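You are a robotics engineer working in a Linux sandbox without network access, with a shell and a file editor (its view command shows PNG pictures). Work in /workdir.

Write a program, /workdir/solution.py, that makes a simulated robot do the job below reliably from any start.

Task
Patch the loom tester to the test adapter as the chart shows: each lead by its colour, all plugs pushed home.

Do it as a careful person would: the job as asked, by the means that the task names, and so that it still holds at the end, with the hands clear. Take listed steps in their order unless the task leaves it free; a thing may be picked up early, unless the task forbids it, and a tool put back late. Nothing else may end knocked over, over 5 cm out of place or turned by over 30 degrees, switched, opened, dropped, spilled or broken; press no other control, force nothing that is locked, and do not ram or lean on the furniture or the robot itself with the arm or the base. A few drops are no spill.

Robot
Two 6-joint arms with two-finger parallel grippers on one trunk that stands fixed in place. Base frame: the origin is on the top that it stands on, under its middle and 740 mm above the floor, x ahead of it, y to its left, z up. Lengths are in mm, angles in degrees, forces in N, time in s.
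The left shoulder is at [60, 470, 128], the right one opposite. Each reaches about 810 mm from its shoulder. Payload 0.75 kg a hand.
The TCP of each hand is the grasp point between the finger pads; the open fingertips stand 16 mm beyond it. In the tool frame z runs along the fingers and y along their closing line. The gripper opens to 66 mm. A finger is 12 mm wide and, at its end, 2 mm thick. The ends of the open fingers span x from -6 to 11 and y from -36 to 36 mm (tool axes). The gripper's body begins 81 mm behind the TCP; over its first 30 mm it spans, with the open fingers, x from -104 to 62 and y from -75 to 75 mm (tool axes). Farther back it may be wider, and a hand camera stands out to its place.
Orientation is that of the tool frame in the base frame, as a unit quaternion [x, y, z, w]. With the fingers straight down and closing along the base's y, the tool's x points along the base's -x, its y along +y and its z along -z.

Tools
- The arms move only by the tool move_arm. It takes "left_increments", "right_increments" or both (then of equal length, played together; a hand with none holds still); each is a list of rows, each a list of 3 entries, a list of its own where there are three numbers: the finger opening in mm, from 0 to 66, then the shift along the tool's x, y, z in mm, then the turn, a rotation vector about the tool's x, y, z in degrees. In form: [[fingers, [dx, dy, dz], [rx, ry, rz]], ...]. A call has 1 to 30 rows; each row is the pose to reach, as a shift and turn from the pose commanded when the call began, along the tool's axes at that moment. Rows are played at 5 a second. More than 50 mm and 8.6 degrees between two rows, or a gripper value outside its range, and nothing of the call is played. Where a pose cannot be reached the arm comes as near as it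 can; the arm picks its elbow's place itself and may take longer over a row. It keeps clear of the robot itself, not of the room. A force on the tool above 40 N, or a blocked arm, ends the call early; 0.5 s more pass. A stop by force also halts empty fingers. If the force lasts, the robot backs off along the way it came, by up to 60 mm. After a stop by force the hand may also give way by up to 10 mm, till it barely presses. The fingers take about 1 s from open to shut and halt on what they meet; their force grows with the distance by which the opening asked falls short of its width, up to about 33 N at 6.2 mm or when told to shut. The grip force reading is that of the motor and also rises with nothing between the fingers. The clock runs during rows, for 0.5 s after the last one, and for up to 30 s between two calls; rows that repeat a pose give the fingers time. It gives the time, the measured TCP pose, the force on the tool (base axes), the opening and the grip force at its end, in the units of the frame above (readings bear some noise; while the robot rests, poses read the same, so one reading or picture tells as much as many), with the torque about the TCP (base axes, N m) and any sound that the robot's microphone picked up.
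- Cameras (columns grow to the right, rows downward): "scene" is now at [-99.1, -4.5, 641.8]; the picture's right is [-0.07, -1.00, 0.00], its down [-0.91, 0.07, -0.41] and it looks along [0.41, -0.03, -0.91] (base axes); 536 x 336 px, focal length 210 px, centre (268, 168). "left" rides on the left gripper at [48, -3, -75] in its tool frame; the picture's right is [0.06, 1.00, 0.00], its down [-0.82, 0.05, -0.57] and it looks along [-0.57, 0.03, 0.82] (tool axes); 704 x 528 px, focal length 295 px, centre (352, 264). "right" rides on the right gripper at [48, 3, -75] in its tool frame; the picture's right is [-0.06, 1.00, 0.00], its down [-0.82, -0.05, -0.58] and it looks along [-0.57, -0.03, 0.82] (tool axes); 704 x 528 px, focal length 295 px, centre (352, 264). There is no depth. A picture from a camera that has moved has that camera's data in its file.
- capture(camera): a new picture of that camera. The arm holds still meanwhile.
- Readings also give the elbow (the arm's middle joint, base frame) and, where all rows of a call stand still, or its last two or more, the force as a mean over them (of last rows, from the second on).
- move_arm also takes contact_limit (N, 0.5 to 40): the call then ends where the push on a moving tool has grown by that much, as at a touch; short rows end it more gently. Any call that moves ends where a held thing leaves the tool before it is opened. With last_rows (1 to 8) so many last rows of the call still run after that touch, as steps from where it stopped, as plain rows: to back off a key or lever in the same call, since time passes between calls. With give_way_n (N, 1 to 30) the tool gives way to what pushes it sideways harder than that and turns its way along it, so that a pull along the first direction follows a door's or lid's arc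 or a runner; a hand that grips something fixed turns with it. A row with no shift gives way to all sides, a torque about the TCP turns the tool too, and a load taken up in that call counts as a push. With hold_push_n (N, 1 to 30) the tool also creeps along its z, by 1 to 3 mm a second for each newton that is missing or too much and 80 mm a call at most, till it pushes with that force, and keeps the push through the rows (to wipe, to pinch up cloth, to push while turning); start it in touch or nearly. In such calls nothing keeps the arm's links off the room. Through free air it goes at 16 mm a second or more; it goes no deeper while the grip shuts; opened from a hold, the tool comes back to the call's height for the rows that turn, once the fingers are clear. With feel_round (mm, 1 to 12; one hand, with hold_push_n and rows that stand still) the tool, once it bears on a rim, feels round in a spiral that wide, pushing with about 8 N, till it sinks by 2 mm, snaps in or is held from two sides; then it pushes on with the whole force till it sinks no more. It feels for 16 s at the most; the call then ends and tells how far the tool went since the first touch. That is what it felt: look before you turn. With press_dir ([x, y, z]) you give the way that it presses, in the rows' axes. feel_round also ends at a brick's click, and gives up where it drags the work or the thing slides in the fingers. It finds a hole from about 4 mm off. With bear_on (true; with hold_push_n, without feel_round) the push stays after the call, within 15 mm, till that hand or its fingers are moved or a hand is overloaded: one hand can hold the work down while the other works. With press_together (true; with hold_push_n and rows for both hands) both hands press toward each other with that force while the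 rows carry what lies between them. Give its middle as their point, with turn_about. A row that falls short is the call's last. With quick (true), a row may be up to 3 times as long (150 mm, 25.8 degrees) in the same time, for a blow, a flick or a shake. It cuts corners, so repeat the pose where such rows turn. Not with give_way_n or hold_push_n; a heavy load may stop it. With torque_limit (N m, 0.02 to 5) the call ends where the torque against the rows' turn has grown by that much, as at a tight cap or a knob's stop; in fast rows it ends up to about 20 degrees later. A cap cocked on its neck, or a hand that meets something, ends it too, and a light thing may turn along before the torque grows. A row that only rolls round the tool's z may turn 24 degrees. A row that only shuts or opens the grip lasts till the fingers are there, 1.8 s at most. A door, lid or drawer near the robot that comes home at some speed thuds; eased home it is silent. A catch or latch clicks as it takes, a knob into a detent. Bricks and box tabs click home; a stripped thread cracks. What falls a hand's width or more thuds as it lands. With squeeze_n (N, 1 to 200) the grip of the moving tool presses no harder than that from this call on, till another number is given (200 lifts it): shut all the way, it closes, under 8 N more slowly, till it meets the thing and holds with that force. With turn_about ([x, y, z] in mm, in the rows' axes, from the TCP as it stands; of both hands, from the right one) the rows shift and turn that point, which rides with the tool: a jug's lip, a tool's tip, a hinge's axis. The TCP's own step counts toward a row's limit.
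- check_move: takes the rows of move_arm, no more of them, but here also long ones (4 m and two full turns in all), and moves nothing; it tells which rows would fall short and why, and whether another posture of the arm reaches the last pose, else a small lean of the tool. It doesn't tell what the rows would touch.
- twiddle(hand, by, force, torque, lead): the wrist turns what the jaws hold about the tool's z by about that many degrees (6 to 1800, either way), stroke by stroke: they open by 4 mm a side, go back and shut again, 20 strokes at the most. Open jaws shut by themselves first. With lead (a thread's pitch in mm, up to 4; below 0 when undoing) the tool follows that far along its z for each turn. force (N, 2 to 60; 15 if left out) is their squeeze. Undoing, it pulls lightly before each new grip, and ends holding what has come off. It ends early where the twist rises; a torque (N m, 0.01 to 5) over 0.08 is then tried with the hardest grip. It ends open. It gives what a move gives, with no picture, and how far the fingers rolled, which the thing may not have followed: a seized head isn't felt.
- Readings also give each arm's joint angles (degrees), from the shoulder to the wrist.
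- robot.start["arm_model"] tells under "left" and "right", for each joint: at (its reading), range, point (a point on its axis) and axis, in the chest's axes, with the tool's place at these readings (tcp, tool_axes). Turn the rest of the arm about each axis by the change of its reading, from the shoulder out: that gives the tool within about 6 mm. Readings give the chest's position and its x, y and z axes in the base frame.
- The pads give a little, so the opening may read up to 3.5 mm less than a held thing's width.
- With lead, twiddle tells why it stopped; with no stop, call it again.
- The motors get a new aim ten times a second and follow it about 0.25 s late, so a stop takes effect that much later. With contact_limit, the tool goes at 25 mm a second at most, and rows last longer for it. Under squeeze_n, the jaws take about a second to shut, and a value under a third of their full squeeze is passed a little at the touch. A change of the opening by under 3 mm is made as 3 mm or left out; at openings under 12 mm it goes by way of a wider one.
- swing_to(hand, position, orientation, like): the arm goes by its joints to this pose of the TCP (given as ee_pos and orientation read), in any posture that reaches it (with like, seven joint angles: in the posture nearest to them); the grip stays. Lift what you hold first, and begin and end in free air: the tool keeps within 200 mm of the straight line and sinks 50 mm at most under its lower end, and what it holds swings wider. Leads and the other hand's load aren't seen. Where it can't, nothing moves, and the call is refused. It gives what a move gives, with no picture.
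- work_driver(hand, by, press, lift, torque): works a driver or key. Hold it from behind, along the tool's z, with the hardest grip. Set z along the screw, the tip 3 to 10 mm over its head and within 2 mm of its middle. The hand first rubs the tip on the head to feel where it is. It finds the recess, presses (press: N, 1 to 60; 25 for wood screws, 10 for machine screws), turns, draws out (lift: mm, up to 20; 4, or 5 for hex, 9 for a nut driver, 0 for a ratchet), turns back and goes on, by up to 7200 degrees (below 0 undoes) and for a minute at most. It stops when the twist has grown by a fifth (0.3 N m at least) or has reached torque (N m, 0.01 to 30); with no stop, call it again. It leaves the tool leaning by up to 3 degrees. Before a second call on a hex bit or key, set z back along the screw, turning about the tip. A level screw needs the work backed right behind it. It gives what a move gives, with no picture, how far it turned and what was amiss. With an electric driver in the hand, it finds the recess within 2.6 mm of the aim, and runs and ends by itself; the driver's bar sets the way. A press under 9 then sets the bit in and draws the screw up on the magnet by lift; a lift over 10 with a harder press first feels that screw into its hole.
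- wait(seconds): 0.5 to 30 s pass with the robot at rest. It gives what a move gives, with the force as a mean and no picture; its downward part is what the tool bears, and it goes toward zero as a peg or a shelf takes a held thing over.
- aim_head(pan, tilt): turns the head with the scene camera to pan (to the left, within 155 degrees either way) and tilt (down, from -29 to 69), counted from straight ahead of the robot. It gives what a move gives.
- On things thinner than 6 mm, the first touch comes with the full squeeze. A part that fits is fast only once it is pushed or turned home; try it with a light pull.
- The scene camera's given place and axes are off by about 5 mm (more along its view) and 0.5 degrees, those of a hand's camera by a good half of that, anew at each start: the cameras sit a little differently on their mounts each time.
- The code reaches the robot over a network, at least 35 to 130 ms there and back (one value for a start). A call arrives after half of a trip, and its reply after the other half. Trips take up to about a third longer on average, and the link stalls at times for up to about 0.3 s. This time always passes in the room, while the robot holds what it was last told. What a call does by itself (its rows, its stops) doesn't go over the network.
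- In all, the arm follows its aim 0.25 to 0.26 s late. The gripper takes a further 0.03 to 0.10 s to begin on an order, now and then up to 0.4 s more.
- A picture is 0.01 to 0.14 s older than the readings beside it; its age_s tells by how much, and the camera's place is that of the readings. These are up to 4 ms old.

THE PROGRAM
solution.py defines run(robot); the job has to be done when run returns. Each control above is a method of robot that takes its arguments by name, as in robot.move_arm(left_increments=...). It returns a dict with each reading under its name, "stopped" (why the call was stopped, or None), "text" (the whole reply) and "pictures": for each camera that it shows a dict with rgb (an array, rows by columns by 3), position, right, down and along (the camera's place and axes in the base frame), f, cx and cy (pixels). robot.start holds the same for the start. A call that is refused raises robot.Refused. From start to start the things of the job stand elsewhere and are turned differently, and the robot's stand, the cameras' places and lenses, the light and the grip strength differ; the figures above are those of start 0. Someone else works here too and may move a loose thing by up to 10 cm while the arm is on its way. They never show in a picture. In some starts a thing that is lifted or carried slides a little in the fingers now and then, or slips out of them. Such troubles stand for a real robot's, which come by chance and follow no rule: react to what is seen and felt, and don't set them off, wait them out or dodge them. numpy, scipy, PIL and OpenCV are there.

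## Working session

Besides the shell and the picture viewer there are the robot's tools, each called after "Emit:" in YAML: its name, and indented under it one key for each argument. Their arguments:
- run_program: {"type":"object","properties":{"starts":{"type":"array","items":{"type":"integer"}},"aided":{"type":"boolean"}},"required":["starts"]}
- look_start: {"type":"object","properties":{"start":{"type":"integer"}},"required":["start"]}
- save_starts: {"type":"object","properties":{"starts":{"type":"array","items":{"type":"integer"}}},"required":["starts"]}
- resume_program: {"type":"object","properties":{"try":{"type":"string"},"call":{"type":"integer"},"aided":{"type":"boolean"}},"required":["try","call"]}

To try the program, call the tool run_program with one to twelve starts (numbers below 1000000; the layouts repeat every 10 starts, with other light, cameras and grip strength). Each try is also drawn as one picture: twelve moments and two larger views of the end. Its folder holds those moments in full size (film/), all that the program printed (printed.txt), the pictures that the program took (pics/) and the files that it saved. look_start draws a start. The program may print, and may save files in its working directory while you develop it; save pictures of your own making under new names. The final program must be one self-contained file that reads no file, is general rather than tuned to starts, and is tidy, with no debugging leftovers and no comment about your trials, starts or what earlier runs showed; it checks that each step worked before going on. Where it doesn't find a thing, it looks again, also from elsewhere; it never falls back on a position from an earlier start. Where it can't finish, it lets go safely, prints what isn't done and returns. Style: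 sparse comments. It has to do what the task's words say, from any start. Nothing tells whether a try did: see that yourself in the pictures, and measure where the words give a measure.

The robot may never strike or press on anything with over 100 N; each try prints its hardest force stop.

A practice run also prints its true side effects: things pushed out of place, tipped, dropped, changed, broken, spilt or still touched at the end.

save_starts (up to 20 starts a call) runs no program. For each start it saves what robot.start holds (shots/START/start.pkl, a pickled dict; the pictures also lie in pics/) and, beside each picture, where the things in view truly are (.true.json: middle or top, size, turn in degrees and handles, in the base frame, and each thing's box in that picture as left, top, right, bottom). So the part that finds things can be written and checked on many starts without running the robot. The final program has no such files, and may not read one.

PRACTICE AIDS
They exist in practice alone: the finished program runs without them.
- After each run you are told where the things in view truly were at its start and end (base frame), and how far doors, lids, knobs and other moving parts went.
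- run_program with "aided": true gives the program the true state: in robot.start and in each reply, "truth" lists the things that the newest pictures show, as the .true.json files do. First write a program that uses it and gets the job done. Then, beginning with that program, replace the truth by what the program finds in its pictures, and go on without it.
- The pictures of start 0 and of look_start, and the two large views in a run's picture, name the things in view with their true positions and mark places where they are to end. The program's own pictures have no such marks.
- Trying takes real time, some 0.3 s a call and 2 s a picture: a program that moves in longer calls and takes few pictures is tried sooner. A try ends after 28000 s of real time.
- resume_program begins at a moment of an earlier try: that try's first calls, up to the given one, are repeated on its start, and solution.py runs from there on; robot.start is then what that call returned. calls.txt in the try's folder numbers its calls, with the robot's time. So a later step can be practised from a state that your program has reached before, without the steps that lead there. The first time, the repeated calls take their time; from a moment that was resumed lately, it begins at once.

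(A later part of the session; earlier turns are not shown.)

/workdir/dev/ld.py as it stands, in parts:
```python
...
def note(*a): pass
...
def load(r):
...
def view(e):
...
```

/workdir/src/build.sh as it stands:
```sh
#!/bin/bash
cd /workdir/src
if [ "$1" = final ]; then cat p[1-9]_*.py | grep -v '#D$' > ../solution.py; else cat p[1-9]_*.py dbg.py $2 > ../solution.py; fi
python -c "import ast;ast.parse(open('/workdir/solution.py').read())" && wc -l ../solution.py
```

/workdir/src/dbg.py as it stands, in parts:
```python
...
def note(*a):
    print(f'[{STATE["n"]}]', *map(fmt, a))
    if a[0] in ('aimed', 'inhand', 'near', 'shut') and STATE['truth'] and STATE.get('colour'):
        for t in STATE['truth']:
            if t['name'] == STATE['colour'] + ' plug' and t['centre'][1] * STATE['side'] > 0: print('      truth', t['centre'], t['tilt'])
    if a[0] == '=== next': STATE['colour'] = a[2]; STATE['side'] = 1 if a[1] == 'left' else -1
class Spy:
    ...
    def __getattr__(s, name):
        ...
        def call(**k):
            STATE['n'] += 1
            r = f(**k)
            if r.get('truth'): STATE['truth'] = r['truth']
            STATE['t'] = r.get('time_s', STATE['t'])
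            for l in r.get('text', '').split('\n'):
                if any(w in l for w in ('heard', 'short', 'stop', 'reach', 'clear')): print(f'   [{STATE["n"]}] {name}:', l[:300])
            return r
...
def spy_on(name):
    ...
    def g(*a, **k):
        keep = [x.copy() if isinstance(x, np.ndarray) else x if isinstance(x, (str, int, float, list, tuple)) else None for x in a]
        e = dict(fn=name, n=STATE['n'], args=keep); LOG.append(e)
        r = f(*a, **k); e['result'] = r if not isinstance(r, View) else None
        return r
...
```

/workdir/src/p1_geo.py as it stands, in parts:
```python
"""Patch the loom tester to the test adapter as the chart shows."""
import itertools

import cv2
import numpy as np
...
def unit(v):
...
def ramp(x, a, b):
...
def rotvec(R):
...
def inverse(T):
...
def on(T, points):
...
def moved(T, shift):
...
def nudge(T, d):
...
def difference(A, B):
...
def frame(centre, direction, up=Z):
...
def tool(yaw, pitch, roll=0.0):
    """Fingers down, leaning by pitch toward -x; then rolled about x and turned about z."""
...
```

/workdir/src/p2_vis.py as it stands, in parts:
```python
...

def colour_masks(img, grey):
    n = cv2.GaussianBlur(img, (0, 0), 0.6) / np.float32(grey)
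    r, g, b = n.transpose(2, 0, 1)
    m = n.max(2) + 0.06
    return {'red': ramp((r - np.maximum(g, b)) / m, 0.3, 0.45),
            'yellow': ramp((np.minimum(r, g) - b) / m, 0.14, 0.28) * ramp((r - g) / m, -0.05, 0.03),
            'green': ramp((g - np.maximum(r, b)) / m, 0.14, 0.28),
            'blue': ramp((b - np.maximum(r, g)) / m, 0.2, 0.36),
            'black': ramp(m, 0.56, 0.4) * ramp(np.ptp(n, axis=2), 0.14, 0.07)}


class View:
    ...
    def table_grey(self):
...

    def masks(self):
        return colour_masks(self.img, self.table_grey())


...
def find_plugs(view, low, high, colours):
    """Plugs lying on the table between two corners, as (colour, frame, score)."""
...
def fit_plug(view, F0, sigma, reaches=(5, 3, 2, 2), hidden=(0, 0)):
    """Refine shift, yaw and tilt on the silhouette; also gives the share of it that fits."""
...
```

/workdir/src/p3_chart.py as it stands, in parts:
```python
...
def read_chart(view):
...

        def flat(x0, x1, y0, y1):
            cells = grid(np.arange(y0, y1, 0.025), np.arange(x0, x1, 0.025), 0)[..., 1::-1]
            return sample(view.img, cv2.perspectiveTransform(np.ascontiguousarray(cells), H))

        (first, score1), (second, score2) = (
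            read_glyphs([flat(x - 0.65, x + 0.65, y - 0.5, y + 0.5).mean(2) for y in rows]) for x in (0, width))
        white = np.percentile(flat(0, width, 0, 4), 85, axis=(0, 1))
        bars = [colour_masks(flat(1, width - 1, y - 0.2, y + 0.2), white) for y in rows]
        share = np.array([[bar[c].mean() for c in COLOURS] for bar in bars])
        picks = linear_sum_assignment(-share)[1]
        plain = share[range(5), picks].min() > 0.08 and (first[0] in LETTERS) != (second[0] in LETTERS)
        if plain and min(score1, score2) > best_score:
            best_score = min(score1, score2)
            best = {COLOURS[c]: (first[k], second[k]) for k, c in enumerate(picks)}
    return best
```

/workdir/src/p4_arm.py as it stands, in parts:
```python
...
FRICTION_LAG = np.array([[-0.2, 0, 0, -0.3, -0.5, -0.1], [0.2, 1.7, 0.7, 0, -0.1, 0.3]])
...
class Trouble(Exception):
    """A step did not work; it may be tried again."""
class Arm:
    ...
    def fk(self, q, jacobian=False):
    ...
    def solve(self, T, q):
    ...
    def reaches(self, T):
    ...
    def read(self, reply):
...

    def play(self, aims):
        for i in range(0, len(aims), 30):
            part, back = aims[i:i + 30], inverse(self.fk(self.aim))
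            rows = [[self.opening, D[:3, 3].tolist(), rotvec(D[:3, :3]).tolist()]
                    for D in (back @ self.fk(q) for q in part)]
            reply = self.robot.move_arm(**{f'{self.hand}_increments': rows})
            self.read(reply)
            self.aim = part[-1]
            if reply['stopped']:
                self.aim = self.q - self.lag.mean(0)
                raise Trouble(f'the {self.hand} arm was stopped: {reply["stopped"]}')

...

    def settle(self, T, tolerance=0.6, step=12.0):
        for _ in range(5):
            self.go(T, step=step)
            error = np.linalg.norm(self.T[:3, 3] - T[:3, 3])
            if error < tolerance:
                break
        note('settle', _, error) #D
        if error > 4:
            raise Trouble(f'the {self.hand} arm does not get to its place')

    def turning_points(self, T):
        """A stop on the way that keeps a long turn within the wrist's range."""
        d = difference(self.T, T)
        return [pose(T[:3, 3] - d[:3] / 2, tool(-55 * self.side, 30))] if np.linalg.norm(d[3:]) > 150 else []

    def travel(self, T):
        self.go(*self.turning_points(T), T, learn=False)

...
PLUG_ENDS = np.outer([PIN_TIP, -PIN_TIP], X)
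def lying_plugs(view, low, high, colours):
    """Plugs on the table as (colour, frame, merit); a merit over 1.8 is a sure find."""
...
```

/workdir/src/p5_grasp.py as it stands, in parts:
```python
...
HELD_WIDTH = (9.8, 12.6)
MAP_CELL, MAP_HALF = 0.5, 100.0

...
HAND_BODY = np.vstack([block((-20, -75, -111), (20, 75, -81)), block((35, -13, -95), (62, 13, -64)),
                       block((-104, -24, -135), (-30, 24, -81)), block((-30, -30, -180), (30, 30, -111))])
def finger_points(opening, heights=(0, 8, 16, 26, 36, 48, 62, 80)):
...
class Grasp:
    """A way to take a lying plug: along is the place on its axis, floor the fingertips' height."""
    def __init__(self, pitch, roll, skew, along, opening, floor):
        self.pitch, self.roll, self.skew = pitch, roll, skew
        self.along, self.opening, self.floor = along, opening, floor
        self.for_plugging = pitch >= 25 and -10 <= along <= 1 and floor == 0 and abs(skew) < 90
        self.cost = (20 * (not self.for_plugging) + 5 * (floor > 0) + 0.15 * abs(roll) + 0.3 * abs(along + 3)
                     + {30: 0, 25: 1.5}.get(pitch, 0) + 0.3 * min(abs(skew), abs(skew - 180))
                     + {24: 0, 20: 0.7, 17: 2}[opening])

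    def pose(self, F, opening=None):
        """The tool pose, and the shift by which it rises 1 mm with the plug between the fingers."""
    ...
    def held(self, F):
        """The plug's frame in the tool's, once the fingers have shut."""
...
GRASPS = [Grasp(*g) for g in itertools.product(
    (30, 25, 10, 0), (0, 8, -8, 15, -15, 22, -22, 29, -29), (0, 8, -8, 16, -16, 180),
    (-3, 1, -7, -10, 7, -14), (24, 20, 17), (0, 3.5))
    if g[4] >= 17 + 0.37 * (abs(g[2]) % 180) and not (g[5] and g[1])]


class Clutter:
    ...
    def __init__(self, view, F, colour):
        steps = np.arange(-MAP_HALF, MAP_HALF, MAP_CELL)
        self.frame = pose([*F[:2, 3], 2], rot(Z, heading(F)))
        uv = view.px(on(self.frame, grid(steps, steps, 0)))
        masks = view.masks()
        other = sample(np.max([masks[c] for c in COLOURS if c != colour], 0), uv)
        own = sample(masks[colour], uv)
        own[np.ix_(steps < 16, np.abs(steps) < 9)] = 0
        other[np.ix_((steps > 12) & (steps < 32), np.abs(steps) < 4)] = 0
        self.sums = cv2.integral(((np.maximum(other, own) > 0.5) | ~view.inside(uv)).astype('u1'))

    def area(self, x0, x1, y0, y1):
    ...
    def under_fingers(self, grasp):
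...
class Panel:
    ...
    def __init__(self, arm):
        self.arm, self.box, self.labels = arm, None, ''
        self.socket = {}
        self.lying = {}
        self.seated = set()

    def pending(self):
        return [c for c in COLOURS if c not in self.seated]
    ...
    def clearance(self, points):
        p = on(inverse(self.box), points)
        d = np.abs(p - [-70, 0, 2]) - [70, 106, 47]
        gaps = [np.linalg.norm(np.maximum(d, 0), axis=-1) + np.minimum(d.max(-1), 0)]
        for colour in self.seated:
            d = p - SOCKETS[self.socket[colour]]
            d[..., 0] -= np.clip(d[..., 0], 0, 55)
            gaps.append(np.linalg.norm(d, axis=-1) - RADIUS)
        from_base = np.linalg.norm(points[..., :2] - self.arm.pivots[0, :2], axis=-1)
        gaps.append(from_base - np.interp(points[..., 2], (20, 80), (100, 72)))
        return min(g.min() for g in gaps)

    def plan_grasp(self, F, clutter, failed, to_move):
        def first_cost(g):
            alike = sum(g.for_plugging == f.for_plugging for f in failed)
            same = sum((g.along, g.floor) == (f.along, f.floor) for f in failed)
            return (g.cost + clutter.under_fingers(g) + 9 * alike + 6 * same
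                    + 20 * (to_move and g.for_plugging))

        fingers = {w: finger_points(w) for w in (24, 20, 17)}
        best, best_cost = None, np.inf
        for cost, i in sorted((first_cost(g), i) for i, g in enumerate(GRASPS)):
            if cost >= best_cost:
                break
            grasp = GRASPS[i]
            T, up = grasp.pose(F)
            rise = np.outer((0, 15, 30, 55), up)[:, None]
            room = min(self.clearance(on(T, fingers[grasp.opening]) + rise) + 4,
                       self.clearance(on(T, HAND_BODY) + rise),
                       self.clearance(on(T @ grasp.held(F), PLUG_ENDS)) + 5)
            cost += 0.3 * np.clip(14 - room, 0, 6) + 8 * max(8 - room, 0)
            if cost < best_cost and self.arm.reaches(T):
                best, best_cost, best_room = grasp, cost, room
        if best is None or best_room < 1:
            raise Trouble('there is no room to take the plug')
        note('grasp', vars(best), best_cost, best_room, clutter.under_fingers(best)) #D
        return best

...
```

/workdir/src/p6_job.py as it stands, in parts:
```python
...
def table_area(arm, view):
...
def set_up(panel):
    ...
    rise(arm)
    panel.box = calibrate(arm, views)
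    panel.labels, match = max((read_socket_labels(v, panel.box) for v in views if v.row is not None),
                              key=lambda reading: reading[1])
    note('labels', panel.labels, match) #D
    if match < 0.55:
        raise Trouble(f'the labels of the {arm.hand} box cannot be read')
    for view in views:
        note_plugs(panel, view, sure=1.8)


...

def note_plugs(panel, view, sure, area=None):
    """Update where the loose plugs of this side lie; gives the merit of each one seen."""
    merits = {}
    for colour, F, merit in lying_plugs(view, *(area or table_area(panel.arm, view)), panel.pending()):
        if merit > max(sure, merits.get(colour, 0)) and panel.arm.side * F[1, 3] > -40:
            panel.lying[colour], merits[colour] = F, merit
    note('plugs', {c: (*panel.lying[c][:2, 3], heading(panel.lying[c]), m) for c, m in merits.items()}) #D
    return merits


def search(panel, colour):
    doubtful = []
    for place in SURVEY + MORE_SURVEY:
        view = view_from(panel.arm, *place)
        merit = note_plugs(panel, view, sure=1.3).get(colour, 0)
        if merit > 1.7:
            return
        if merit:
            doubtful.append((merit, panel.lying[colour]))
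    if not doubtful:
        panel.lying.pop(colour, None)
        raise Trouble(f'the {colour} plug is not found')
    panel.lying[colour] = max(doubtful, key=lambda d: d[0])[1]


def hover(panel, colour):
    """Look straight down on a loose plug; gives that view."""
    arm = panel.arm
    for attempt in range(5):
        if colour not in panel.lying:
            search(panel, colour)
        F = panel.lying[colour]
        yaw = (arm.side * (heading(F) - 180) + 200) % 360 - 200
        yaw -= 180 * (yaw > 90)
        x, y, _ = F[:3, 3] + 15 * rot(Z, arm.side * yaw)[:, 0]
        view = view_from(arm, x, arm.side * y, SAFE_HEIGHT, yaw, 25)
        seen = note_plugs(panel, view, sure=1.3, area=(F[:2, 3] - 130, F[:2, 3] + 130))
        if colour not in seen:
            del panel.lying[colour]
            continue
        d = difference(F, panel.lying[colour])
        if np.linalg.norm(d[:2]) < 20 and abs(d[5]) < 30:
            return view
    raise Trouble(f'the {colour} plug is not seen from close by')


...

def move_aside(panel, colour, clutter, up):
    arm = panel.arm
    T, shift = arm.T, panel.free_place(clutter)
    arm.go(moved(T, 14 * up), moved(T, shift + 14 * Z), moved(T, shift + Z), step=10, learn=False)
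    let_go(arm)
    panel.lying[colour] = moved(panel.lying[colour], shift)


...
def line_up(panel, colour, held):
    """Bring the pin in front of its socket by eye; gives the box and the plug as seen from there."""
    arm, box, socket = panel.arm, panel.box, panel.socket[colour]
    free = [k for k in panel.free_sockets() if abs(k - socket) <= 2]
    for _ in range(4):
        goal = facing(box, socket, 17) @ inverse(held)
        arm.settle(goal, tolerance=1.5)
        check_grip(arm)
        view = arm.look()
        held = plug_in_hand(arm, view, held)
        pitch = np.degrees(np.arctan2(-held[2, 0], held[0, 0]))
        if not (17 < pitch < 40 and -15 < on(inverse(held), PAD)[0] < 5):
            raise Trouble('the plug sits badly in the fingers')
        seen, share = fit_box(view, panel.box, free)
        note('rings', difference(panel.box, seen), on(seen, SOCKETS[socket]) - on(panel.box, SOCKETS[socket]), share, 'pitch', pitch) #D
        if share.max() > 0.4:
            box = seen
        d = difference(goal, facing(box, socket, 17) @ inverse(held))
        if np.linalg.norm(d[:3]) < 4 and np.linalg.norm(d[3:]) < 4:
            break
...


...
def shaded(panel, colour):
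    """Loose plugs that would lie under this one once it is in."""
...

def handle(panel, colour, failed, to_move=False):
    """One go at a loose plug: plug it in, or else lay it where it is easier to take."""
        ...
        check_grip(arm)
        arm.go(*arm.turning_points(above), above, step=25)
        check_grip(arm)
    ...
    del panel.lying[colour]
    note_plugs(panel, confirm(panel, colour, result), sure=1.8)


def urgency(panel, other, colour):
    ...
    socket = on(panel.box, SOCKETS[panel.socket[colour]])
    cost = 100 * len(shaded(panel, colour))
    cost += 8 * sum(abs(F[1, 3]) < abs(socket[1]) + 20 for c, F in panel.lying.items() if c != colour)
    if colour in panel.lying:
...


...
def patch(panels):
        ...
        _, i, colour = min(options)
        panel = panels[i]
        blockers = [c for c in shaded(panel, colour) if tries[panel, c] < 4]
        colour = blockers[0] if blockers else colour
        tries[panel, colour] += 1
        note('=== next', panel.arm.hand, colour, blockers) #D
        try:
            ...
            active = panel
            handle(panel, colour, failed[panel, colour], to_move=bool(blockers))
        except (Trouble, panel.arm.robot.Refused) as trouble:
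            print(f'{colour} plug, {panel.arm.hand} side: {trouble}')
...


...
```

```bash
cd /workdir/src; python - <<'E'
import re
def sub(f,a,b,n=1):
    s=open(f).read(); assert a in s,(f,a); open(f,'w').write(s.replace(a,b) if n==0 else s.replace(a,b,n))
sub('p2_vis.py',"def colour_masks(img, grey):","def colour_masks(img, grey, dark=0.42):")
sub('p2_vis.py',"ramp(m, 0.56, 0.4) *","ramp(m, dark + 0.08, dark - 0.08) *")
sub('p2_vis.py',"""    def masks(self):
        return colour_masks(self.img, self.table_grey())""","""    def masks(self, **options):
        return colour_masks(self.img, self.table_grey(), **options)""")
sub('p3_chart.py',"y + 0.2), white) for","y + 0.2), white, dark=0.48) for")
sub('p5_grasp.py',"masks = view.masks()","masks = view.masks(dark=0.25)")
sub('p5_grasp.py',"MAP_CELL, MAP_HALF = 0.5, 100.0","MAP_CELL, MAP_HALF = 0.5, 230.0")
sub('p5_grasp.py',"0.3 * min(abs(skew), abs(skew - 180))","0.3 * min(abs(skew), 20)")
s=open('p4_arm.py').read()
a=s.index("    def play(self, aims):"); b=s.index("    def settle(")
s=s[:a]+'''    def rows(self, aims):
        back = inverse(self.fk(self.aim))
        return {f'{self.hand}_increments': [[self.opening, D[:3, 3].tolist(), rotvec(D[:3, :3]).tolist()]
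                                            for D in (back @ self.fk(q) for q in aims)]}

    def play(self, aims):
        for i in range(0, len(aims), 30):
            reply = self.robot.move_arm(**self.rows(aims[i:i + 30]))
            self.read(reply)
            self.aim = aims[i:i + 30][-1]
            if reply['stopped']:
                self.aim = self.q - self.lag.mean(0)
                raise Trouble(f'the {self.hand} arm was stopped: {reply["stopped"]}')

    def allowed(self, goals):
        """How many of these poses, in turn, the robot's guard against itself lets the arm reach."""
        aims, q = [], self.q
        for T in goals:
            q = self.solve(T, q)
            aims.append(q - FRICTION_LAG.mean(0))
        short = re.search(r'short: row (\\d+)', self.robot.check_move(**self.rows(aims))['text'])
        return int(short.group(1)) - 1 if short else len(goals)

    def path(self, goals, step):
        """Joint angles along straight lines through the goals, or None where a joint's range ends."""
        path, A = [self.q], self.T
        for B in goals:
            d = difference(A, B)
            n = int(max(np.linalg.norm(d[:3]) / step, np.linalg.norm(d[3:]) / 6)) + 1
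            for i in range(n):
                path.append(self.solve(nudge(A, d * (i + 1) / n), path[-1]))
            A = B
        path = np.array(path[1:])
        return path if ((path > self.limits[:, 0] - 1) & (path < self.limits[:, 1] + 1)).all() else None

    def go(self, *goals, step=40.0, learn=True):
        path = self.path(goals, step)
        if path is None:
            halfway = (self.T[:3, 3] + goals[0][:3, 3]) / 2
            path = self.path((pose(halfway, tool(-55 * self.side, 25)), *goals), step)
        if path is None:
            raise Trouble(f'the {self.hand} arm cannot turn that way')
        start, turned_at, way, aims = self.q, self.q.copy(), np.zeros(6), []
        for q in path:
            turning = np.abs(q - turned_at) > 0.06
            way[turning], turned_at[turning] = np.sign(q - turned_at)[turning], q[turning]
            aims.append(q - np.where(way > 0, self.lag[0], np.where(way < 0, self.lag[1], self.lag.mean(0))))
        d = difference(self.fk(self.aim), self.fk(aims[0]))
        n = int(max(np.linalg.norm(d[:3]) / 45, np.linalg.norm(d[3:]) / 7.5)) + 1
        self.play([*np.linspace(self.aim, aims[0], n + 1)[1:-1], *aims, aims[-1]])
        if learn:
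            for j in np.flatnonzero(way * ((np.abs(self.q - start) > 0.12) | (np.abs(self.q - path[-1]) > 0.1))):
                k = int(way[j] < 0)
                self.lag[k, j] += 0.6 * np.clip(self.q[j] - self.aim[j] - self.lag[k, j], -1.5, 1.5)

'''+s[b:]
a=s.index("    def turning_points("); b=s.index("    def travel(")
s=s[:a]+s[b:]
s=s.replace("self.go(*self.turning_points(T), T, learn=False)","self.go(T, learn=False)")
open('p4_arm.py','w').write(s)
sub('p1_geo.py',"import itertools\n","import itertools\nimport re\n")
sub('p6_job.py',"arm.go(*arm.turning_points(above), above, step=25)","arm.go(above, step=25)")
sub('p6_job.py',"np.arctan2(-held[2, 0], held[0, 0])","np.arctan2(held[2, 0], held[0, 0])")

s=open('p5_grasp.py').read()
a=s.index("    def plan_grasp(")
s=s[:a]+'''    def from_base(self, points):
        return np.linalg.norm(points[..., :2] - self.arm.pivots[0, :2], axis=-1)

    def overreach(self, colour):
        """How far a plug that lies too near the arm's own base has to be drawn in."""
        F = self.lying.get(colour)
        if F is None or self.from_base(F[:3, 3]) > 240:
            return 0
        key = tuple(np.round(F[:2, 3] / 5))
        if key not in self.reach_checks:
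            pulls = np.arange(160, -11, -10)
            inward = unit(F[:3, 0] * [1, 1, 0])
            count = self.arm.allowed([PLAIN_GRASP.pose(moved(F, -d * inward))[0] for d in pulls])
            self.reach_checks[key] = 0 if count == len(pulls) else pulls[count] + 35
            note('overreach', colour, F[:2, 3], self.reach_checks[key]) #D
        return self.reach_checks[key]

    def plan_grasp(self, F, clutter, failed, to_move):
        def first_cost(g):
            alike = sum(g.for_plugging == f.for_plugging for f in failed)
            same = sum((g.along, g.floor) == (f.along, f.floor) for f in failed)
            return (g.cost + clutter.under_fingers(g) + 9 * alike + 6 * same
                    + 20 * (to_move and g.for_plugging))

        fingers = {w: finger_points(w) for w in (24, 20, 17)}
        best, best_cost, keep_out = None, np.inf, 0
        for cost, i in sorted((first_cost(g), i) for i, g in enumerate(GRASPS)):
            if cost >= best_cost:
                break
            grasp = GRASPS[i]
            T, up = grasp.pose(F)
            rise = np.outer((0, 15, 30, 55), up)[:, None]
            room = min(self.clearance(on(T, fingers[grasp.opening]) + rise) + 4,
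                       self.clearance(on(T, HAND_BODY) + rise),
                       self.clearance(on(T @ grasp.held(F), PLUG_ENDS)) + 5)
            cost += 0.3 * np.clip(14 - room, 0, 6) + 8 * max(8 - room, 0)
            distance = self.from_base(on(T, -60 * Z))
            if cost >= best_cost or room < 1 or distance < keep_out or not self.arm.reaches(T):
                continue
            if distance < 230 and self.arm.allowed([moved(T, up * h) for h in (95, 45, 20, -2)]) < 4:
                keep_out = distance + 3
                continue
            best, best_cost = grasp, cost
            best_room = room #D
        if best is None:
            raise Trouble('there is no room to take the plug')
        note('grasp', vars(best), best_cost, best_room, clutter.under_fingers(best)) #D
        return best

    def free_place(self, clutter, pull):
        """The shift that takes a plug to a clear spot nearby, or so far ahead of it."""
        options = []
        for along, aside in itertools.product((pull, pull + 15) if pull else (-20, 0, 20), range(-70, 71, 5)):
            place = on(clutter.frame, [along, aside, 0])
            out, across, _ = on(inverse(self.box), place)
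            cost = (0.3 * abs(aside) + 0.6 * abs(along) + 40 * (np.hypot(along, aside) < 10)
                    + 0.3 * clutter.area(along - 20, along + 14, aside - 15, aside + 15)
                    + 0.03 * clutter.area(along - 32, along + 32, aside - 22, aside + 22)
                    + 2 * max(85 - out, 0) * ramp(abs(across), 190, 130)
                    + 2 * max(200 - self.from_base(place), 0))
            options.append((cost, along, aside))
        note('place', min(options)) #D
        return clutter.frame[:3, :3] @ [*min(options)[1:], 0]


'''
s=s.replace('''        from_base = np.linalg.norm(points[..., :2] - self.arm.pivots[0, :2], axis=-1)
        gaps.append(from_base - np.interp(points[..., 2], (20, 80), (100, 72)))
''','''        gaps.append(self.from_base(points) - np.interp(points[..., 2], (20, 80), (100, 72)))
''').replace('''        self.seated = set()
''','''        self.seated = set()
        self.reach_checks = {}
''').replace('''not (g[5] and g[1])]
''','''not (g[5] and g[1])]
PLAIN_GRASP = Grasp(30, 0, 0, -3, 24, 0)
''')
open('p5_grasp.py','w').write(s)

f='p6_job.py'
sub(f,'''def note_plugs(panel, view, sure, area=None):
    """Update where the loose plugs of this side lie; gives the merit of each one seen."""
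    merits = {}
    for colour, F, merit in lying_plugs(view, *(area or table_area(panel.arm, view)), panel.pending()):
        if merit > max(sure, merits.get(colour, 0)) and panel.arm.side * F[1, 3] > -40:''','''def note_plugs(panel, view, sought=None, area=None):
    """Update where the loose plugs of this side lie; gives the merit of each one seen."""
    merits = {}
    for colour, F, merit in lying_plugs(view, *(area or table_area(panel.arm, view)), panel.pending()):
        if merit > merits.get(colour, 1.35 if colour == sought else 1.8) and panel.arm.side * F[1, 3] > -40:''')
sub(f,"note_plugs(panel, view, sure=1.8)","note_plugs(panel, view)")
sub(f,"note_plugs(panel, view, sure=1.3).get","note_plugs(panel, view, colour).get")
sub(f,"note_plugs(panel, view, sure=1.3, area=(","note_plugs(panel, view, colour, (")
sub(f,"result), sure=1.8)","result))")
sub(f,'''def move_aside(panel, colour, clutter, up):
    arm = panel.arm
    T, shift = arm.T, panel.free_place(clutter)
''','''def move_aside(panel, colour, shift, up):
    arm, T = panel.arm, panel.arm.T
''')
sub(f,"def handle(panel, colour, failed, to_move=False):","def handle(panel, colour, failed, to_move=False, pull=0):")
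sub(f,"move_aside(panel, colour, clutter, up)\n        failed","move_aside(panel, colour, panel.free_place(clutter, pull), up)\n        failed")
sub(f,'''    cost = 100 * len(shaded(panel, colour))
''','''    if colour not in other.seated and other.overreach(colour):
        return -100 + panel.lying.get(colour, panel.box)[0, 3] / -20
    cost = 100 * len(shaded(panel, colour)) + 60 * (panel.overreach(colour) > 0)
''')
sub(f,'''        panel = panels[i]
        blockers = [c for c in shaded(panel, colour) if tries[panel, c] < 4]
''','''        panel, other = panels[i], panels[1 - i]
        pull = 0 if colour in other.seated or tries[panel, colour] > 4 else other.overreach(colour)
        blockers = [c for c in shaded(panel, colour) if tries[panel, c] < 4 and not pull]
''')
sub(f,"colour, blockers) #D","colour, blockers, pull) #D")
sub(f,'''to_move=bool(blockers))
''','''bool(blockers or pull), pull)
            if pull:
                other.lying[colour] = moved(other.lying[colour], -pull * other.lying[colour][:3, 0])
''')
f='dbg.py'
sub(f,"e['result'] = r if not isinstance(r, View) else None","e['result'] = r")
sub(f,"isinstance(x, (str, int, float, list, tuple)) else None","isinstance(x, (str, int, float)) or isinstance(x, (list, tuple)) and all(isinstance(y, int) for y in x) else None")
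sub(f,"STATE['n'] += 1","STATE['n'] += 1; STATE['pic'] = STATE.get('pic', -1) + (name == 'capture')")
sub(f,"""print(f'[{STATE["n"]}]', *map""","""print(f'[{STATE["n"]}#{STATE.get("pic")}]', *map""")
sub(f,"('heard', 'short', 'stop', 'reach', 'clear')): print","('heard', 'short', 'stop', 'reach', 'clear')) and name != 'check_move': print")
E
./build.sh; cd /workdir/dev; python - <<'E'
exec(open('/workdir/dev/ld.py').read())
T=[];Fl=[]
for s in (0,4,7,9):
    log,st=pickle.load(open(f'/workdir/runs/006_start{s}/log.pkl','rb'))
    TP=[t for l in log for t in l[3] if t['name']=='black plug']
    for i in (0,1,4,5,6,7,8,13,14,17,18,19,20,21):
        v=View(log[i][1])
        for c,F,sc in find_plugs(v,(80,v.T[1,3]-260),(370,v.T[1,3]+260),['black']):
            q=fit_plug(v,F,(5,5,25,10,4))[1]
            (T if min(np.linalg.norm(F[:2,3]-t['centre'][:2]) for t in TP)<30 else Fl).append(sc+q)
print(np.sort(T),np.sort(Fl))
E
```

```text
1380 ../solution.py
[0.96 1.07 1.43 1.66 1.69 1.72 1.79 1.82 1.86 1.86 1.89 1.93 1.95 1.96 2.   2.07 2.08 2.09 2.1  2.11 2.15 2.16 2.16 2.18 2.19 2.19 2.19 2.2  2.21 2.21 2.22 2.23 2.25 2.25 2.26 2.27 2.27 2.29 2.29 2.29 2.29 2.3  2.3
 2.31 2.32 2.36 2.37 2.37] [0.74 0.79 0.8  0.82 0.82 0.84 0.85 0.87 0.87 0.87 0.87 0.88 0.92 0.92 0.93 0.93 0.94 0.96 0.96 0.96 0.97 0.97 0.98 0.98 0.98 0.99 0.99 0.99 0.99 0.99 1.   1.   1.01 1.01 1.02 1.03 1.04 1.04 1.04 1.05 1.06 1.06 1.06
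 1.06 1.07 1.07 1.07 1.08 1.09 1.09 1.09 1.1  1.1  1.1  1.1  1.1  1.1  1.1  1.11 1.11 1.11 1.11 1.11 1.12 1.12 1.12 1.12 1.13 1.13 1.13 1.13 1.13 1.14 1.14 1.14 1.15 1.15 1.15 1.15 1.15 1.16 1.16 1.16 1.16 1.18 1.18
 1.19 1.19 1.19 1.2  1.2  1.21 1.21 1.21 1.22 1.22 1.22 1.23 1.23 1.24 1.25 1.25 1.26 1.26 1.27 1.29 1.29 1.3  1.3  1.3  1.33 1.33 1.33 1.36 1.37 1.4  1.4  1.42 1.45 1.57]
```

Emit:
run_program:
  starts: [0]
  aided: true

```text
start 0: the program ran to its end; ended at 850 s after 670 calls; force stops 0; side effects: none; picture: runs/011_start0/film.png
truly, at the start (base frame, mm): red patch lead middle [161.0, -136.0, 2.0]; red plug middle [208.0, -428.0, 7.0], turned 179.0 degrees; yellow patch lead middle [137.0, -54.0, 3.0]; yellow plug middle [129.0, -352.0, 6.0], turned -2.0 degrees; yellow plug middle [148.0, 245.0, 6.0], turned 178.0 degrees; green patch lead middle [187.0, -85.0, 4.0]; green plug middle [161.0, -382.0, 6.0], turned -9.0 degrees; green plug middle [207.0, 213.0, 7.0], turned 161.0 degrees; blue patch lead middle [313.0, -60.0, 2.0]; blue plug middle [320.0, -359.0, 7.0], turned 0.0 degrees; blue plug middle [306.0, 239.0, 7.0], turned -178.0 degrees; black patch lead middle [206.0, 58.0, 2.0]; black plug middle [248.0, -238.0, 7.0], turned -170.0 degrees; black plug middle [163.0, 354.0, 7.0], turned 8.0 degrees
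truly, at the end (base frame, mm): red patch lead middle [221.0, -40.0, 15.0]; red plug middle [123.0, -260.0, 45.0], turned 92.0 degrees; red plug middle [123.0, 140.0, 45.0], turned -89.0 degrees; yellow patch lead middle [209.0, -14.0, 16.0]; yellow plug middle [124.0, -220.0, 45.0], turned -90.0 degrees; yellow plug middle [123.0, 220.0, 45.0], turned 89.0 degrees; green patch lead middle [221.0, -71.0, 20.0]; green plug middle [123.0, -180.0, 45.0], turned -91.0 degrees; green plug middle [126.0, 101.0, 45.0], turned -89.0 degrees; blue patch lead middle [242.0, 60.0, 21.0]; blue plug middle [123.0, -140.0, 45.0], turned 123.0 degrees; blue plug middle [123.0, 260.0, 45.0], turned 92.0 degrees; black patch lead middle [258.0, 51.0, 17.0]; black plug middle [123.0, -100.0, 45.0], turned 90.0 degrees; black plug middle [123.0, 180.0, 45.0], turned -89.0 degrees
w:0 along:-3 opening:24 floor:0 for_plugging:True cost:0.00} 0.00 89.10 0.00
[595#73] settle 0 1.16
[596#74] near [-0.  -0.4  1.  -1.2 -0.5 -0. ] 0.86
      truth [300.0, 273.0, 7.0] 90
[597#74] settle 0 0.56
[598#74] down [-0.6  0.2  1.1  0.5  0.3  0.3]
[601#74] shut [ 1.4  1.1  1.   0.4 -0.1 -0.1] 11.40
      truth [302.0, 274.0, 6.0] 90
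[606#74] settle 2 1.37
[607#75] inhand [-0.1 -0.  -1.3] [0.  0.7 0.1] 0.82
      truth [156.0, 262.0, 43.0] 90
[607#75] inhand free (([-0.1 -0.  -1.6] [0.  0.8 0.1] 0.83))
[607#75] rings [ 0.4 -0.3  0.8  0.  -0.1 -0. ] [ 0.4 -0.3  0.9] [1.] pitch 29.27
[611#75] settle 3 0.38
[611#75] aimed 0 0 [142.4 257.9  45.7]
      truth [144.0, 260.0, 46.0] 89
[612#75] push 4 [-2.5 -0.5  0.1] 13.03 False
[613#75] push 9 [-5.  -0.2 -0.3] 15.59 False
[614#75] push 14 [-9.8 -0.1 -0.8] 13.16 False
[615#75] push 18 [-11.9  -0.2  -0.8] 18.99 False
[616#75] push 21 [-13.   -0.1  -0.9] 20.24 False
[617#75] push 24 [-13.   -0.2  -1.2] 27.98 False
   [618] move_arm: heard: snap
[618#75] push 27 [-17.   -0.2  -1.6] 24.15 True
[623#76] seat blue [-0.5  0.1 -1.1] 1.00 1.00
[623#76] plugs {}
[623#76] options ((10.60 0 green))
[623#76] === next left green () 0
[625#77] plugs {green:(120.03 98.74 178.34 1.49)}
green plug, left side: there is no room to take the plug
[628#77] options ((22.60 0 green))
[628#77] === next left green () 0
[630#78] plugs {green:(120.05 98.37 179.50 1.61)}
green plug, left side: there is no room to take the plug
[633#78] options ((34.61 0 green))
[633#78] === next left green () 0
[635#79] plugs {green:(119.97 98.35 179.89 1.56)}
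green plug, left side: there is no room to take the plug
[638#79] options ((46.60 0 green))
[638#79] === next left green () 0
[640#80] plugs {green:(120.06 98.49 179.56 1.55)}
green plug, left side: there is no room to take the plug
[643#80] options ((58.61 0 green))
[643#80] === next left green () 0
[645#81] plugs {green:(120.02 98.47 179.73 1.57)}
green plug, left side: there is no room to take the plug
[648#81] options ()
[652#82] seat red [-0.6  0.  -0.8] 0.83 1.00
[654#83] seat black [-1.2 -0.3 -1.8] 0.96 1.00
[656#84] seat yellow [ 0.7 -0.4  1.8] 1.00 1.00
[658#85] seat blue [-0.7 -0.2 -0.8] 0.96 1.00
[661#86] seat red [-0.5  0.6  0.7] 1.00 1.00
[663#87] seat yellow [ 1.  -0.   0.6] 1.00 1.00
[665#88] seat green [-0.3 -0.2 -0.2] 0.94 1.00
[667#89] seat blue [0.2 0.5 0.5] 0.96 1.00
[669#90] seat black [-0.5 -0.1 -2. ] 0.96 1.00
Not plugged in: green (left box)
calls 670 robot s 850.1 cpu 77
```

```bash
cd /workdir; grep -v -E "settle|plugs \{|options|down|free" runs/011_start0/printed.txt | cut -c1-170 | sed -n 8,260p
```

```text
[36#13] overreach red [ 203.6 -433.4] 45
[37#13] overreach yellow [ 126.9 -355.8] 0
[38#13] overreach green [ 158. -387.] 0
[39#13] overreach black [162.7 352.7] 0
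[39#13] === next left red () 45
[42#14] grasp {pitch:30 roll:29 skew:0 along:7 opening:17 floor:0 for_plugging:False cost:29.35} 81.92 3.53 15.00
[47#15] near [ 1.6 -0.1  0.5 -0.9 -0.1  1.8] 0.90
      truth [121.0, 160.0, 7.0] 90
[54#15] shut [ 1.1 -0.5  0.9  0.1  0.2  0.3] 11.80
      truth [122.0, 160.0, 7.0] 90
[54#15] place (116.93 45 -55)
[59#15] overreach red [ 205.6 -388.4] 0
[59#15] === next left red () 0
[62#16] grasp {pitch:30 roll:15 skew:0 along:-3 opening:20 floor:0 for_plugging:True cost:2.95} 3.38 12.58 0.00
[66#17] near [ 0.8 -0.4  1.  -1.5 -0.1  1. ] 0.95
      truth [172.0, 211.0, 7.0] 90
[75#17] shut [ 1.2 -1.   0.8 -0.  -0.2 -0. ] 11.40
      truth [173.0, 212.0, 7.0] 90
[79#18] inhand [ 1.5 -0.1 -1.1] [ 0.   0.6 -0.2] 0.77
      truth [155.0, 140.0, 44.0] 90
[79#18] rings [-0.5 -0.4 -0.3  0.1 -0.4 -0.1] [-0.6 -0.4 -0.4] [1. 1. 1. 1.] pitch 29.38
[80#18] aimed 0 0 [140.7 137.9  44.8]
      truth [144.0, 140.0, 45.0] 90
[81#18] push 4 [-3.5 -0.3  0.1] 15.05 False
[82#18] push 9 [-5.3 -0.1 -0.2] 15.97 False
[83#18] push 14 [-9.5 -0.1  0.1] 14.01 False
[84#18] push 18 [-10.8  -0.   -0. ] 17.18 False
[85#18] push 21 [-12.   -0.2  -0.4] 18.55 False
[86#18] push 24 [-12.5  -0.   -0.2] 22.20 False
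[87#18] push 27 [-12.4  -0.1  -0.5] 23.49 False
[88#18] push 30 [-12.4  -0.1  -0.5] 26.97 False
   [89] move_arm: heard: snap
[89#18] push 33 [-16.4  -0.1  -1. ] 21.73 True
[94#19] seat red [-1.4  0.3 -1. ] 0.84 1.00
[94#19] === next right red () 0
[99#20] grasp {pitch:30 roll:0 skew:0 along:-3 opening:24 floor:0 for_plugging:True cost:0.00} 0.00 14.59 0.00
[103#21] near [ 0.4 -0.3 -0.1  0.6  0.  -0.1] 0.91
      truth [202.0, -372.0, 7.0] 90
[108#21] shut [ 0.3  0.4  0.3  0.1 -0.   0.4] 11.40
      truth [202.0, -372.0, 7.0] 90
[112#22] inhand [ 0.7  0.2 -1. ] [-0.  -1.7  0.5] 0.74
      truth [156.0, -261.0, 45.0] 90
[112#22] rings [-0.4  0.1 -0.1 -0.  -0.2 -0. ] [-0.5  0.1 -0.1] [1. 1. 1.] pitch 31.67
[117#22] aimed 0 0 [ 141.6 -264.1   44.8]
      truth [143.0, -260.0, 45.0] 92
[118#22] push 4 [-3.8 -0.1 -0.8] 13.89 False
[119#22] push 9 [-5.6  0.3 -0.7] 15.65 False
[120#22] push 14 [-10.3   0.3  -1.1] 15.70 False
[121#22] push 18 [-11.1   0.4  -1.1] 19.57 False
[122#22] push 21 [-11.9   0.4  -0.8] 19.67 False
[123#22] push 24 [-14.    0.2  -1. ] 21.71 False
   [124] move_arm: heard: snap
[124#22] push 27 [-16.3   0.3  -1.1] 25.05 True
[129#23] seat red [ 0.5 -0.1  0.5] 0.92 1.00
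[130#23] overreach yellow [ 128.7 -354.8] 0
[131#23] overreach green [ 157.1 -387.2] 0
[131#23] === next right yellow () 0
[136#24] grasp {pitch:30 roll:-29 skew:0 along:-10 opening:24 floor:0 for_plugging:True cost:6.45} 9.36 10.56 1.88
[140#25] near [ 0.9 -0.   0.6  1.5 -0.1 -1.7] 0.83
      truth [132.0, -351.0, 7.0] 90
[146#25] shut [ 1.7  0.4  0.6  0.1 -0.2 -0.1] 11.40
      truth [134.0, -351.0, 6.0] 90
[150#26] inhand [ 0.3  0.3 -0.7] [-0.  -0.3  1.3] 0.74
      truth [157.0, -220.0, 45.0] 91
[150#26] rings [-0.4  0.3 -0.3 -0.1 -0.2 -0. ] [-0.4  0.3 -0.2] [1.  1.  0.9] pitch 30.29
[151#26] aimed 0 0 [ 142.6 -224.2   45.2]
      truth [143.0, -220.0, 45.0] 91
[152#26] push 4 [-2.8 -0.1 -0.2] 12.87 False
[153#26] push 9 [-6.1  0.2 -0.4] 15.14 False
[154#26] push 14 [-9.8  0.  -0.2] 15.73 False
[155#26] push 18 [-11.3   0.2  -0.5] 19.09 False
[156#26] push 21 [-11.7  -0.1  -0.9] 23.27 False
[157#26] push 24 [-12.6  -0.   -0.2] 30.26 False
   [158] move_arm: heard: snap
[158#26] push 27 [-15.3   0.   -1.1] 24.18 True
[163#27] seat yellow [ 1.1 -0.5  0.6] 1.00 1.00
[163#27] === next left yellow () 0
[167#28] grasp {pitch:30 roll:15 skew:0 along:-3 opening:24 floor:0 for_plugging:True cost:2.25} 2.25 15.82 0.00
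[170#29] near [ 1.  -0.5  0.6 -0.8 -0.2  0.6] 0.89
      truth [162.0, 233.0, 7.0] 90
[178#29] shut [ 0.6  0.7  1.  -0.1 -0.   0.1] 11.40
      truth [163.0, 233.0, 6.0] 90
[182#30] inhand [-0.5 -0.  -0.2] [-0.  -1.5 -0.2] 0.78
      truth [157.0, 220.0, 44.0] 90
[182#30] rings [-0.3 -0.2 -0.2  0.1 -0.3 -0.1] [-0.2 -0.2 -0.2] [1. 1. 1.] pitch 31.51
[187#30] aimed 0 0 [141.8 217.9  45.2]
      truth [144.0, 221.0, 44.0] 92
[188#30] push 4 [-1.9 -0.5  0.9] 14.96 False
[189#30] push 9 [-5.3 -0.3  0.6] 16.60 False
[190#30] push 14 [-9.  -0.4  0.5] 12.00 False
[191#30] push 18 [-10.6  -0.4   0.5] 14.84 False
[192#30] push 21 [-11.2  -0.4  -0.3] 20.72 False
[193#30] push 24 [-11.9  -0.2  -0.2] 19.70 False
[194#30] push 27 [-13.6  -0.5  -0.4] 21.23 False
   [195] move_arm: heard: snap
[195#30] push 30 [-16.3  -0.4  -0.4] 23.40 True
[200#31] seat yellow [ 0.7 -0.1  1. ] 0.97 1.00
[201#31] overreach black [163.2 352.2] 0
[201#31] === next left black () 0
[208#32] grasp {pitch:30 roll:15 skew:8 along:-3 opening:24 floor:0 for_plugging:True cost:4.65} 4.65 15.96 0.00
[211#33] near [-0.4  0.1 -1.  -0.2 -0.   0.1] 0.73
      truth [163.0, 354.0, 7.0] 90
[218#33] shut [ 0.1  0.6  1.   0.1 -0.4 -0.2] 11.40
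      truth [163.0, 354.0, 7.0] 90
[226#34] inhand [-0.6 -0.  -1.9] [-0.  -0.7  0.4] 0.87
      truth [158.0, 179.0, 44.0] 90
[226#34] rings [-0.6 -0.4 -0.2  0.1 -0.3 -0.1] [-0.6 -0.4 -0.2] [1. 1. 1.] pitch 30.73
[231#34] aimed 0 0 [140.8 177.5  45.9]
      truth [143.0, 180.0, 47.0] 91
[232#34] push 4 [-2.1 -0.3 -1.2] 14.82 False
[233#34] push 9 [-4.9 -0.3 -1.1] 18.41 False
[234#34] push 14 [-6.1 -0.3 -1.3] 21.00 False
[235#34] push 18 [-10.4   0.   -1.4] 19.13 False
[236#34] push 21 [-10.8  -0.   -1.5] 22.79 False
[237#34] push 24 [-11.   -0.   -1.3] 26.42 False
[238#34] push 27 [-11.8  -0.   -1.4] 26.71 False
[239#34] push 30 [-12.   -0.1  -1.4] 30.44 False
[240#34] push 33 [-12.5  -0.5  -1.7] 28.79 False
   [241] move_arm: heard: snap
[241#34] push 36 [-16.4  -0.2  -2.2] 28.62 True
[246#35] seat black [-1.2  0.2 -1.8] 0.97 1.00
[246#35] === next right black () 0
[250#36] grasp {pitch:30 roll:0 skew:0 along:-3 opening:24 floor:0 for_plugging:True cost:0.00} 0.00 39.67 0.00
[253#37] near [ 0.1 -0.7 -1.  -0.   0.  -0.2] 0.86
      truth [254.0, -256.0, 7.0] 90
[259#37] shut [-0.1 -0.4  0.1 -0.1 -0.   0.2] 11.40
      truth [255.0, -256.0, 6.0] 90
[263#38] inhand [-0.3  0.2 -1.7] [-0.  -1.2  0.5] 0.85
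      truth [157.0, -101.0, 44.0] 90
[263#38] rings [-0.1 -0.1 -1.2  0.1 -0.2 -0. ] [-0.1 -0.1 -1.1] [1. 1. 1.] pitch 31.23
[268#38] aimed 0 0 [ 145.  -105.2   44.1]
      truth [144.0, -101.0, 46.0] 91
[269#38] push 4 [-1.5 -0.8 -0.3] 15.66 False
[270#38] push 9 [-2.  -0.6 -0.8] 20.42 False
[275#38] aimed 0 3 [ 145.1 -105.    46.8]
      truth [144.0, -100.0, 49.0] 91
[276#38] push 4 [-1.1 -1.4 -1.2] 18.50 False
[277#38] push 9 [-1.1 -1.4 -1.2] 20.00 False
[283#38] aimed 0 -3 [ 145.8 -103.5   41.7]
      truth [144.0, -99.0, 44.0] 91
[284#38] push 4 [-2.6 -0.3  1.2] 14.50 False
[285#38] push 9 [-5.5 -0.3  1.5] 16.07 False
[286#38] push 14 [-6.2  0.3  1.4] 16.94 False
[287#38] push 18 [-10.7   0.4   0.8] 17.80 False
[288#38] push 21 [-11.2   0.4   0.9] 18.49 False
[289#38] push 24 [-11.3   0.5   0.5] 20.69 False
[290#38] push 27 [-11.5   0.6   0.4] 18.03 False
[291#38] push 30 [-12.2   0.6   0.5] 23.90 False
[292#38] push 33 [-12.3   0.9   0.3] 29.55 False
[293#38] push 36 [-12.3   1.1   0.1] 32.34 False
[294#38] push 39 [-12.4   1.1   0.1] 34.33 False
[299#39] seat black [ 4.1 -1.1 -2. ] 1.00 1.00
[306#39] push 14 [-12.1  -0.2  -0.1] 7.08 False
[307#39] push 18 [-12.1   0.1  -0.2] 14.94 False
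[308#39] push 21 [-12.1   0.2  -0.3] 18.27 False
[309#39] push 24 [-12.2   0.4  -0.4] 20.56 False
[310#39] push 27 [-12.3   0.6  -0.2] 19.97 False
[311#39] push 30 [-12.6   0.7  -0.4] 23.18 False
[312#39] push 33 [-13.    0.7  -0.4] 28.10 False
[313#39] push 36 [-13.1   0.8  -0.7] 21.98 False
[314#39] push 39 [-14.9   0.9  -0.7] 29.25 False
[319#40] seat black [ 1.5 -0.8 -1.6] 0.98 0.99
[331#40] push 18 [-14.5   0.   -0. ] 15.78 False
[332#40] push 21 [-14.5   0.1  -0.2] 17.20 False
[333#40] push 24 [-14.6   0.3  -0.4] 20.09 False
[334#40] push 27 [-14.6   0.4  -0.6] 23.92 False
[335#40] push 30 [-14.6   0.5  -0.8] 18.14 False
[336#40] push 33 [-14.9   1.   -0.9] 29.24 False
[337#40] push 36 [-14.8   1.1  -1.3] 19.66 False
   [338] move_arm: heard: snap
[338#40] push 39 [-16.7   1.   -1.6] 21.40 True
[343#41] seat black [-0.6 -0.6 -1.9] 1.00 1.00
[343#41] === next right green () 0
[350#43] grasp {pitch:30 roll:-8 skew:0 along:-10 opening:24 floor:0 for_plugging:True cost:3.30} 3.67 18.06 0.38
[354#44] near [ 0.2 -0.5 -0.4  0.4 -0.1 -0.2] 0.83
      truth [186.0, -381.0, 7.0] 90
[360#44] shut [ 0.6 -0.1  0.2 -0.  -0.3  0.4] 11.40
      truth [186.0, -381.0, 7.0] 90
[364#45] inhand [ 0.3  0.2 -1.5] [-0.  -0.5  0.1] 0.77
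      truth [156.0, -180.0, 44.0] 90
[364#45] rings [-0.1  0.1 -0.5 -0.  -0.2 -0. ] [-0.1  0.1 -0.5] [1. 1.] pitch 30.51
[367#45] aimed 0 0 [ 143.5 -184.4   44.9]
      truth [144.0, -180.0, 46.0] 90
[368#45] push 4 [-2.8  0.2 -0.5] 12.91 False
[369#45] push 9 [-5.6  0.2 -0.6] 17.06 False
[370#45] push 14 [-9.9  0.3 -1. ] 16.89 False
[371#45] push 18 [-10.9   0.5  -1. ] 20.24 False
[372#45] push 21 [-11.9   0.3  -1.4] 20.09 False
[373#45] push 24 [-12.1   0.4  -1.5] 16.06 False
[374#45] push 27 [-12.8   0.7  -1.4] 28.82 False
   [375] move_arm: heard: snap
[375#45] push 30 [-17.    0.8  -1.7] 24.37 True
[380#46] seat green [-0.3 -0.3  0.4] 0.94 1.00
[380#46] === next left green () 0
[384#47] grasp {pitch:30 roll:0 skew:0 along:1 opening:24 floor:0 for_plugging:True cost:1.20} 1.88 33.22 0.68
[388#48] near [ 0.6 -1.1 -0.5  1.4  0.2  0.1] 0.68
      truth [255.0, 206.0, 7.0] 90
[396#48] shut [-0.4 -0.8  0.9 -0.1 -0.3  0. ] 11.40
      truth [255.0, 205.0, 6.0] 90
[400#49] inhand [ 0.9  0.  -1.4] [-0.  -0.1 -0.3] 0.84
      truth [158.0, 102.0, 44.0] 90
[400#49] rings [-0.3 -0.5  0.3 -0.  -0.1 -0. ] [-0.3 -0.5  0.4] [1.] pitch 30.09
[405#49] aimed 0 0 [141.   99.   44.3]
      truth [144.0, 102.0, 45.0] 91
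[406#49] push 4 [-2.9 -0.3 -1.8] 14.51 False
[407#49] push 9 [-5.7 -0.2 -1.6] 15.47 False
[408#49] push 14 [-9.2  0.  -1.8] 13.61 False
[409#49] push 18 [-10.8   0.1  -1.7] 18.81 False
[410#49] push 21 [-11.5   0.2  -1.5] 18.88 False
[411#49] push 24 [-11.8   0.1  -1.7] 24.31 False
[412#49] push 27 [-12.5   0.1  -1.6] 24.72 False
[413#49] push 30 [-12.6   0.   -1.6] 20.24 False
[414#49] push 33 [-12.7  -0.   -1.6] 25.12 False
[415#49] push 36 [-12.9  -0.   -1.8] 34.17 False
[420#50] seat green [ 3.2  0.8 -0.6] 0.86 1.00
[432#50] push 18 [-12.7  -0.5  -0.5] 17.11 False
[433#50] push 21 [-12.6  -0.5  -0.3] 17.76 False
[434#50] push 24 [-12.6  -0.3  -0.3] 19.78 False
[435#50] push 27 [-12.6  -0.5  -0.4] 20.10 False
[436#50] push 30 [-12.6  -0.5  -0.5] 19.66 False
[437#50] push 33 [-12.6  -0.5  -0.9] 24.10 False
[438#50] push 36 [-12.8  -0.5  -1.2] 22.99 False
[439#50] push 39 [-12.8  -0.7  -1.5] 32.51 False
[444#51] seat green [ 2.6  0.5 -0.4] 0.87 1.00
[458#51] push 18 [-13.1  -0.8   1. ] 17.49 False
[459#51] push 21 [-13.1  -0.7   0.9] 10.89 False
[460#51] push 24 [-13.2  -0.7   0.4] 19.11 False
[461#51] push 27 [-13.2  -0.8   0.3] 19.91 False
[462#51] push 30 [-13.2  -0.9  -0. ] 14.65 False
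[463#51] push 33 [-13.3  -0.9  -0. ] 20.02 False
[464#51] push 36 [-13.4  -1.   -0.2] 31.30 False
[465#51] push 39 [-13.4  -1.2  -0.4] 32.59 False
[470#52] seat green [ 2.7  0.6 -0.6] 0.90 1.00
[481#52] push 18 [-13.   -0.1  -0.1] 13.26 False
[482#52] push 21 [-13.1  -0.2  -0.1] 19.01 False
[483#52] push 24 [-13.1  -0.3  -0.2] 20.63 False
[484#52] push 27 [-13.2  -0.4  -0.6] 18.47 False
[485#52] push 30 [-13.2  -0.5  -0.8] 27.39 False
[486#52] push 33 [-13.4  -0.5  -1.1] 24.85 False
[487#52] push 36 [-13.7  -0.7  -1.2] 27.78 False
[488#52] push 39 [-13.9  -0.8  -1.3] 31.95 False
green plug, left side: the green plug is not home
[493#52] === next left green () 0
green plug, left side: there is no room to take the plug
[520#64] === next left green () 0
green plug, left side: there is no room to take the plug
[525#65] === next left green () 0
green plug, left side: there is no room to take the plug
[530#66] === next left green () 0
green plug, left side: there is no room to take the plug
[535#67] === next right blue () 0
[539#68] grasp {pitch:30 roll:0 skew:0 along:-3 opening:24 floor:0 for_plugging:True cost:0.00} 0.00 82.71 0.00
[542#69] near [ 0.3 -0.2  0.4  1.  -0.  -0.2] 0.91
```

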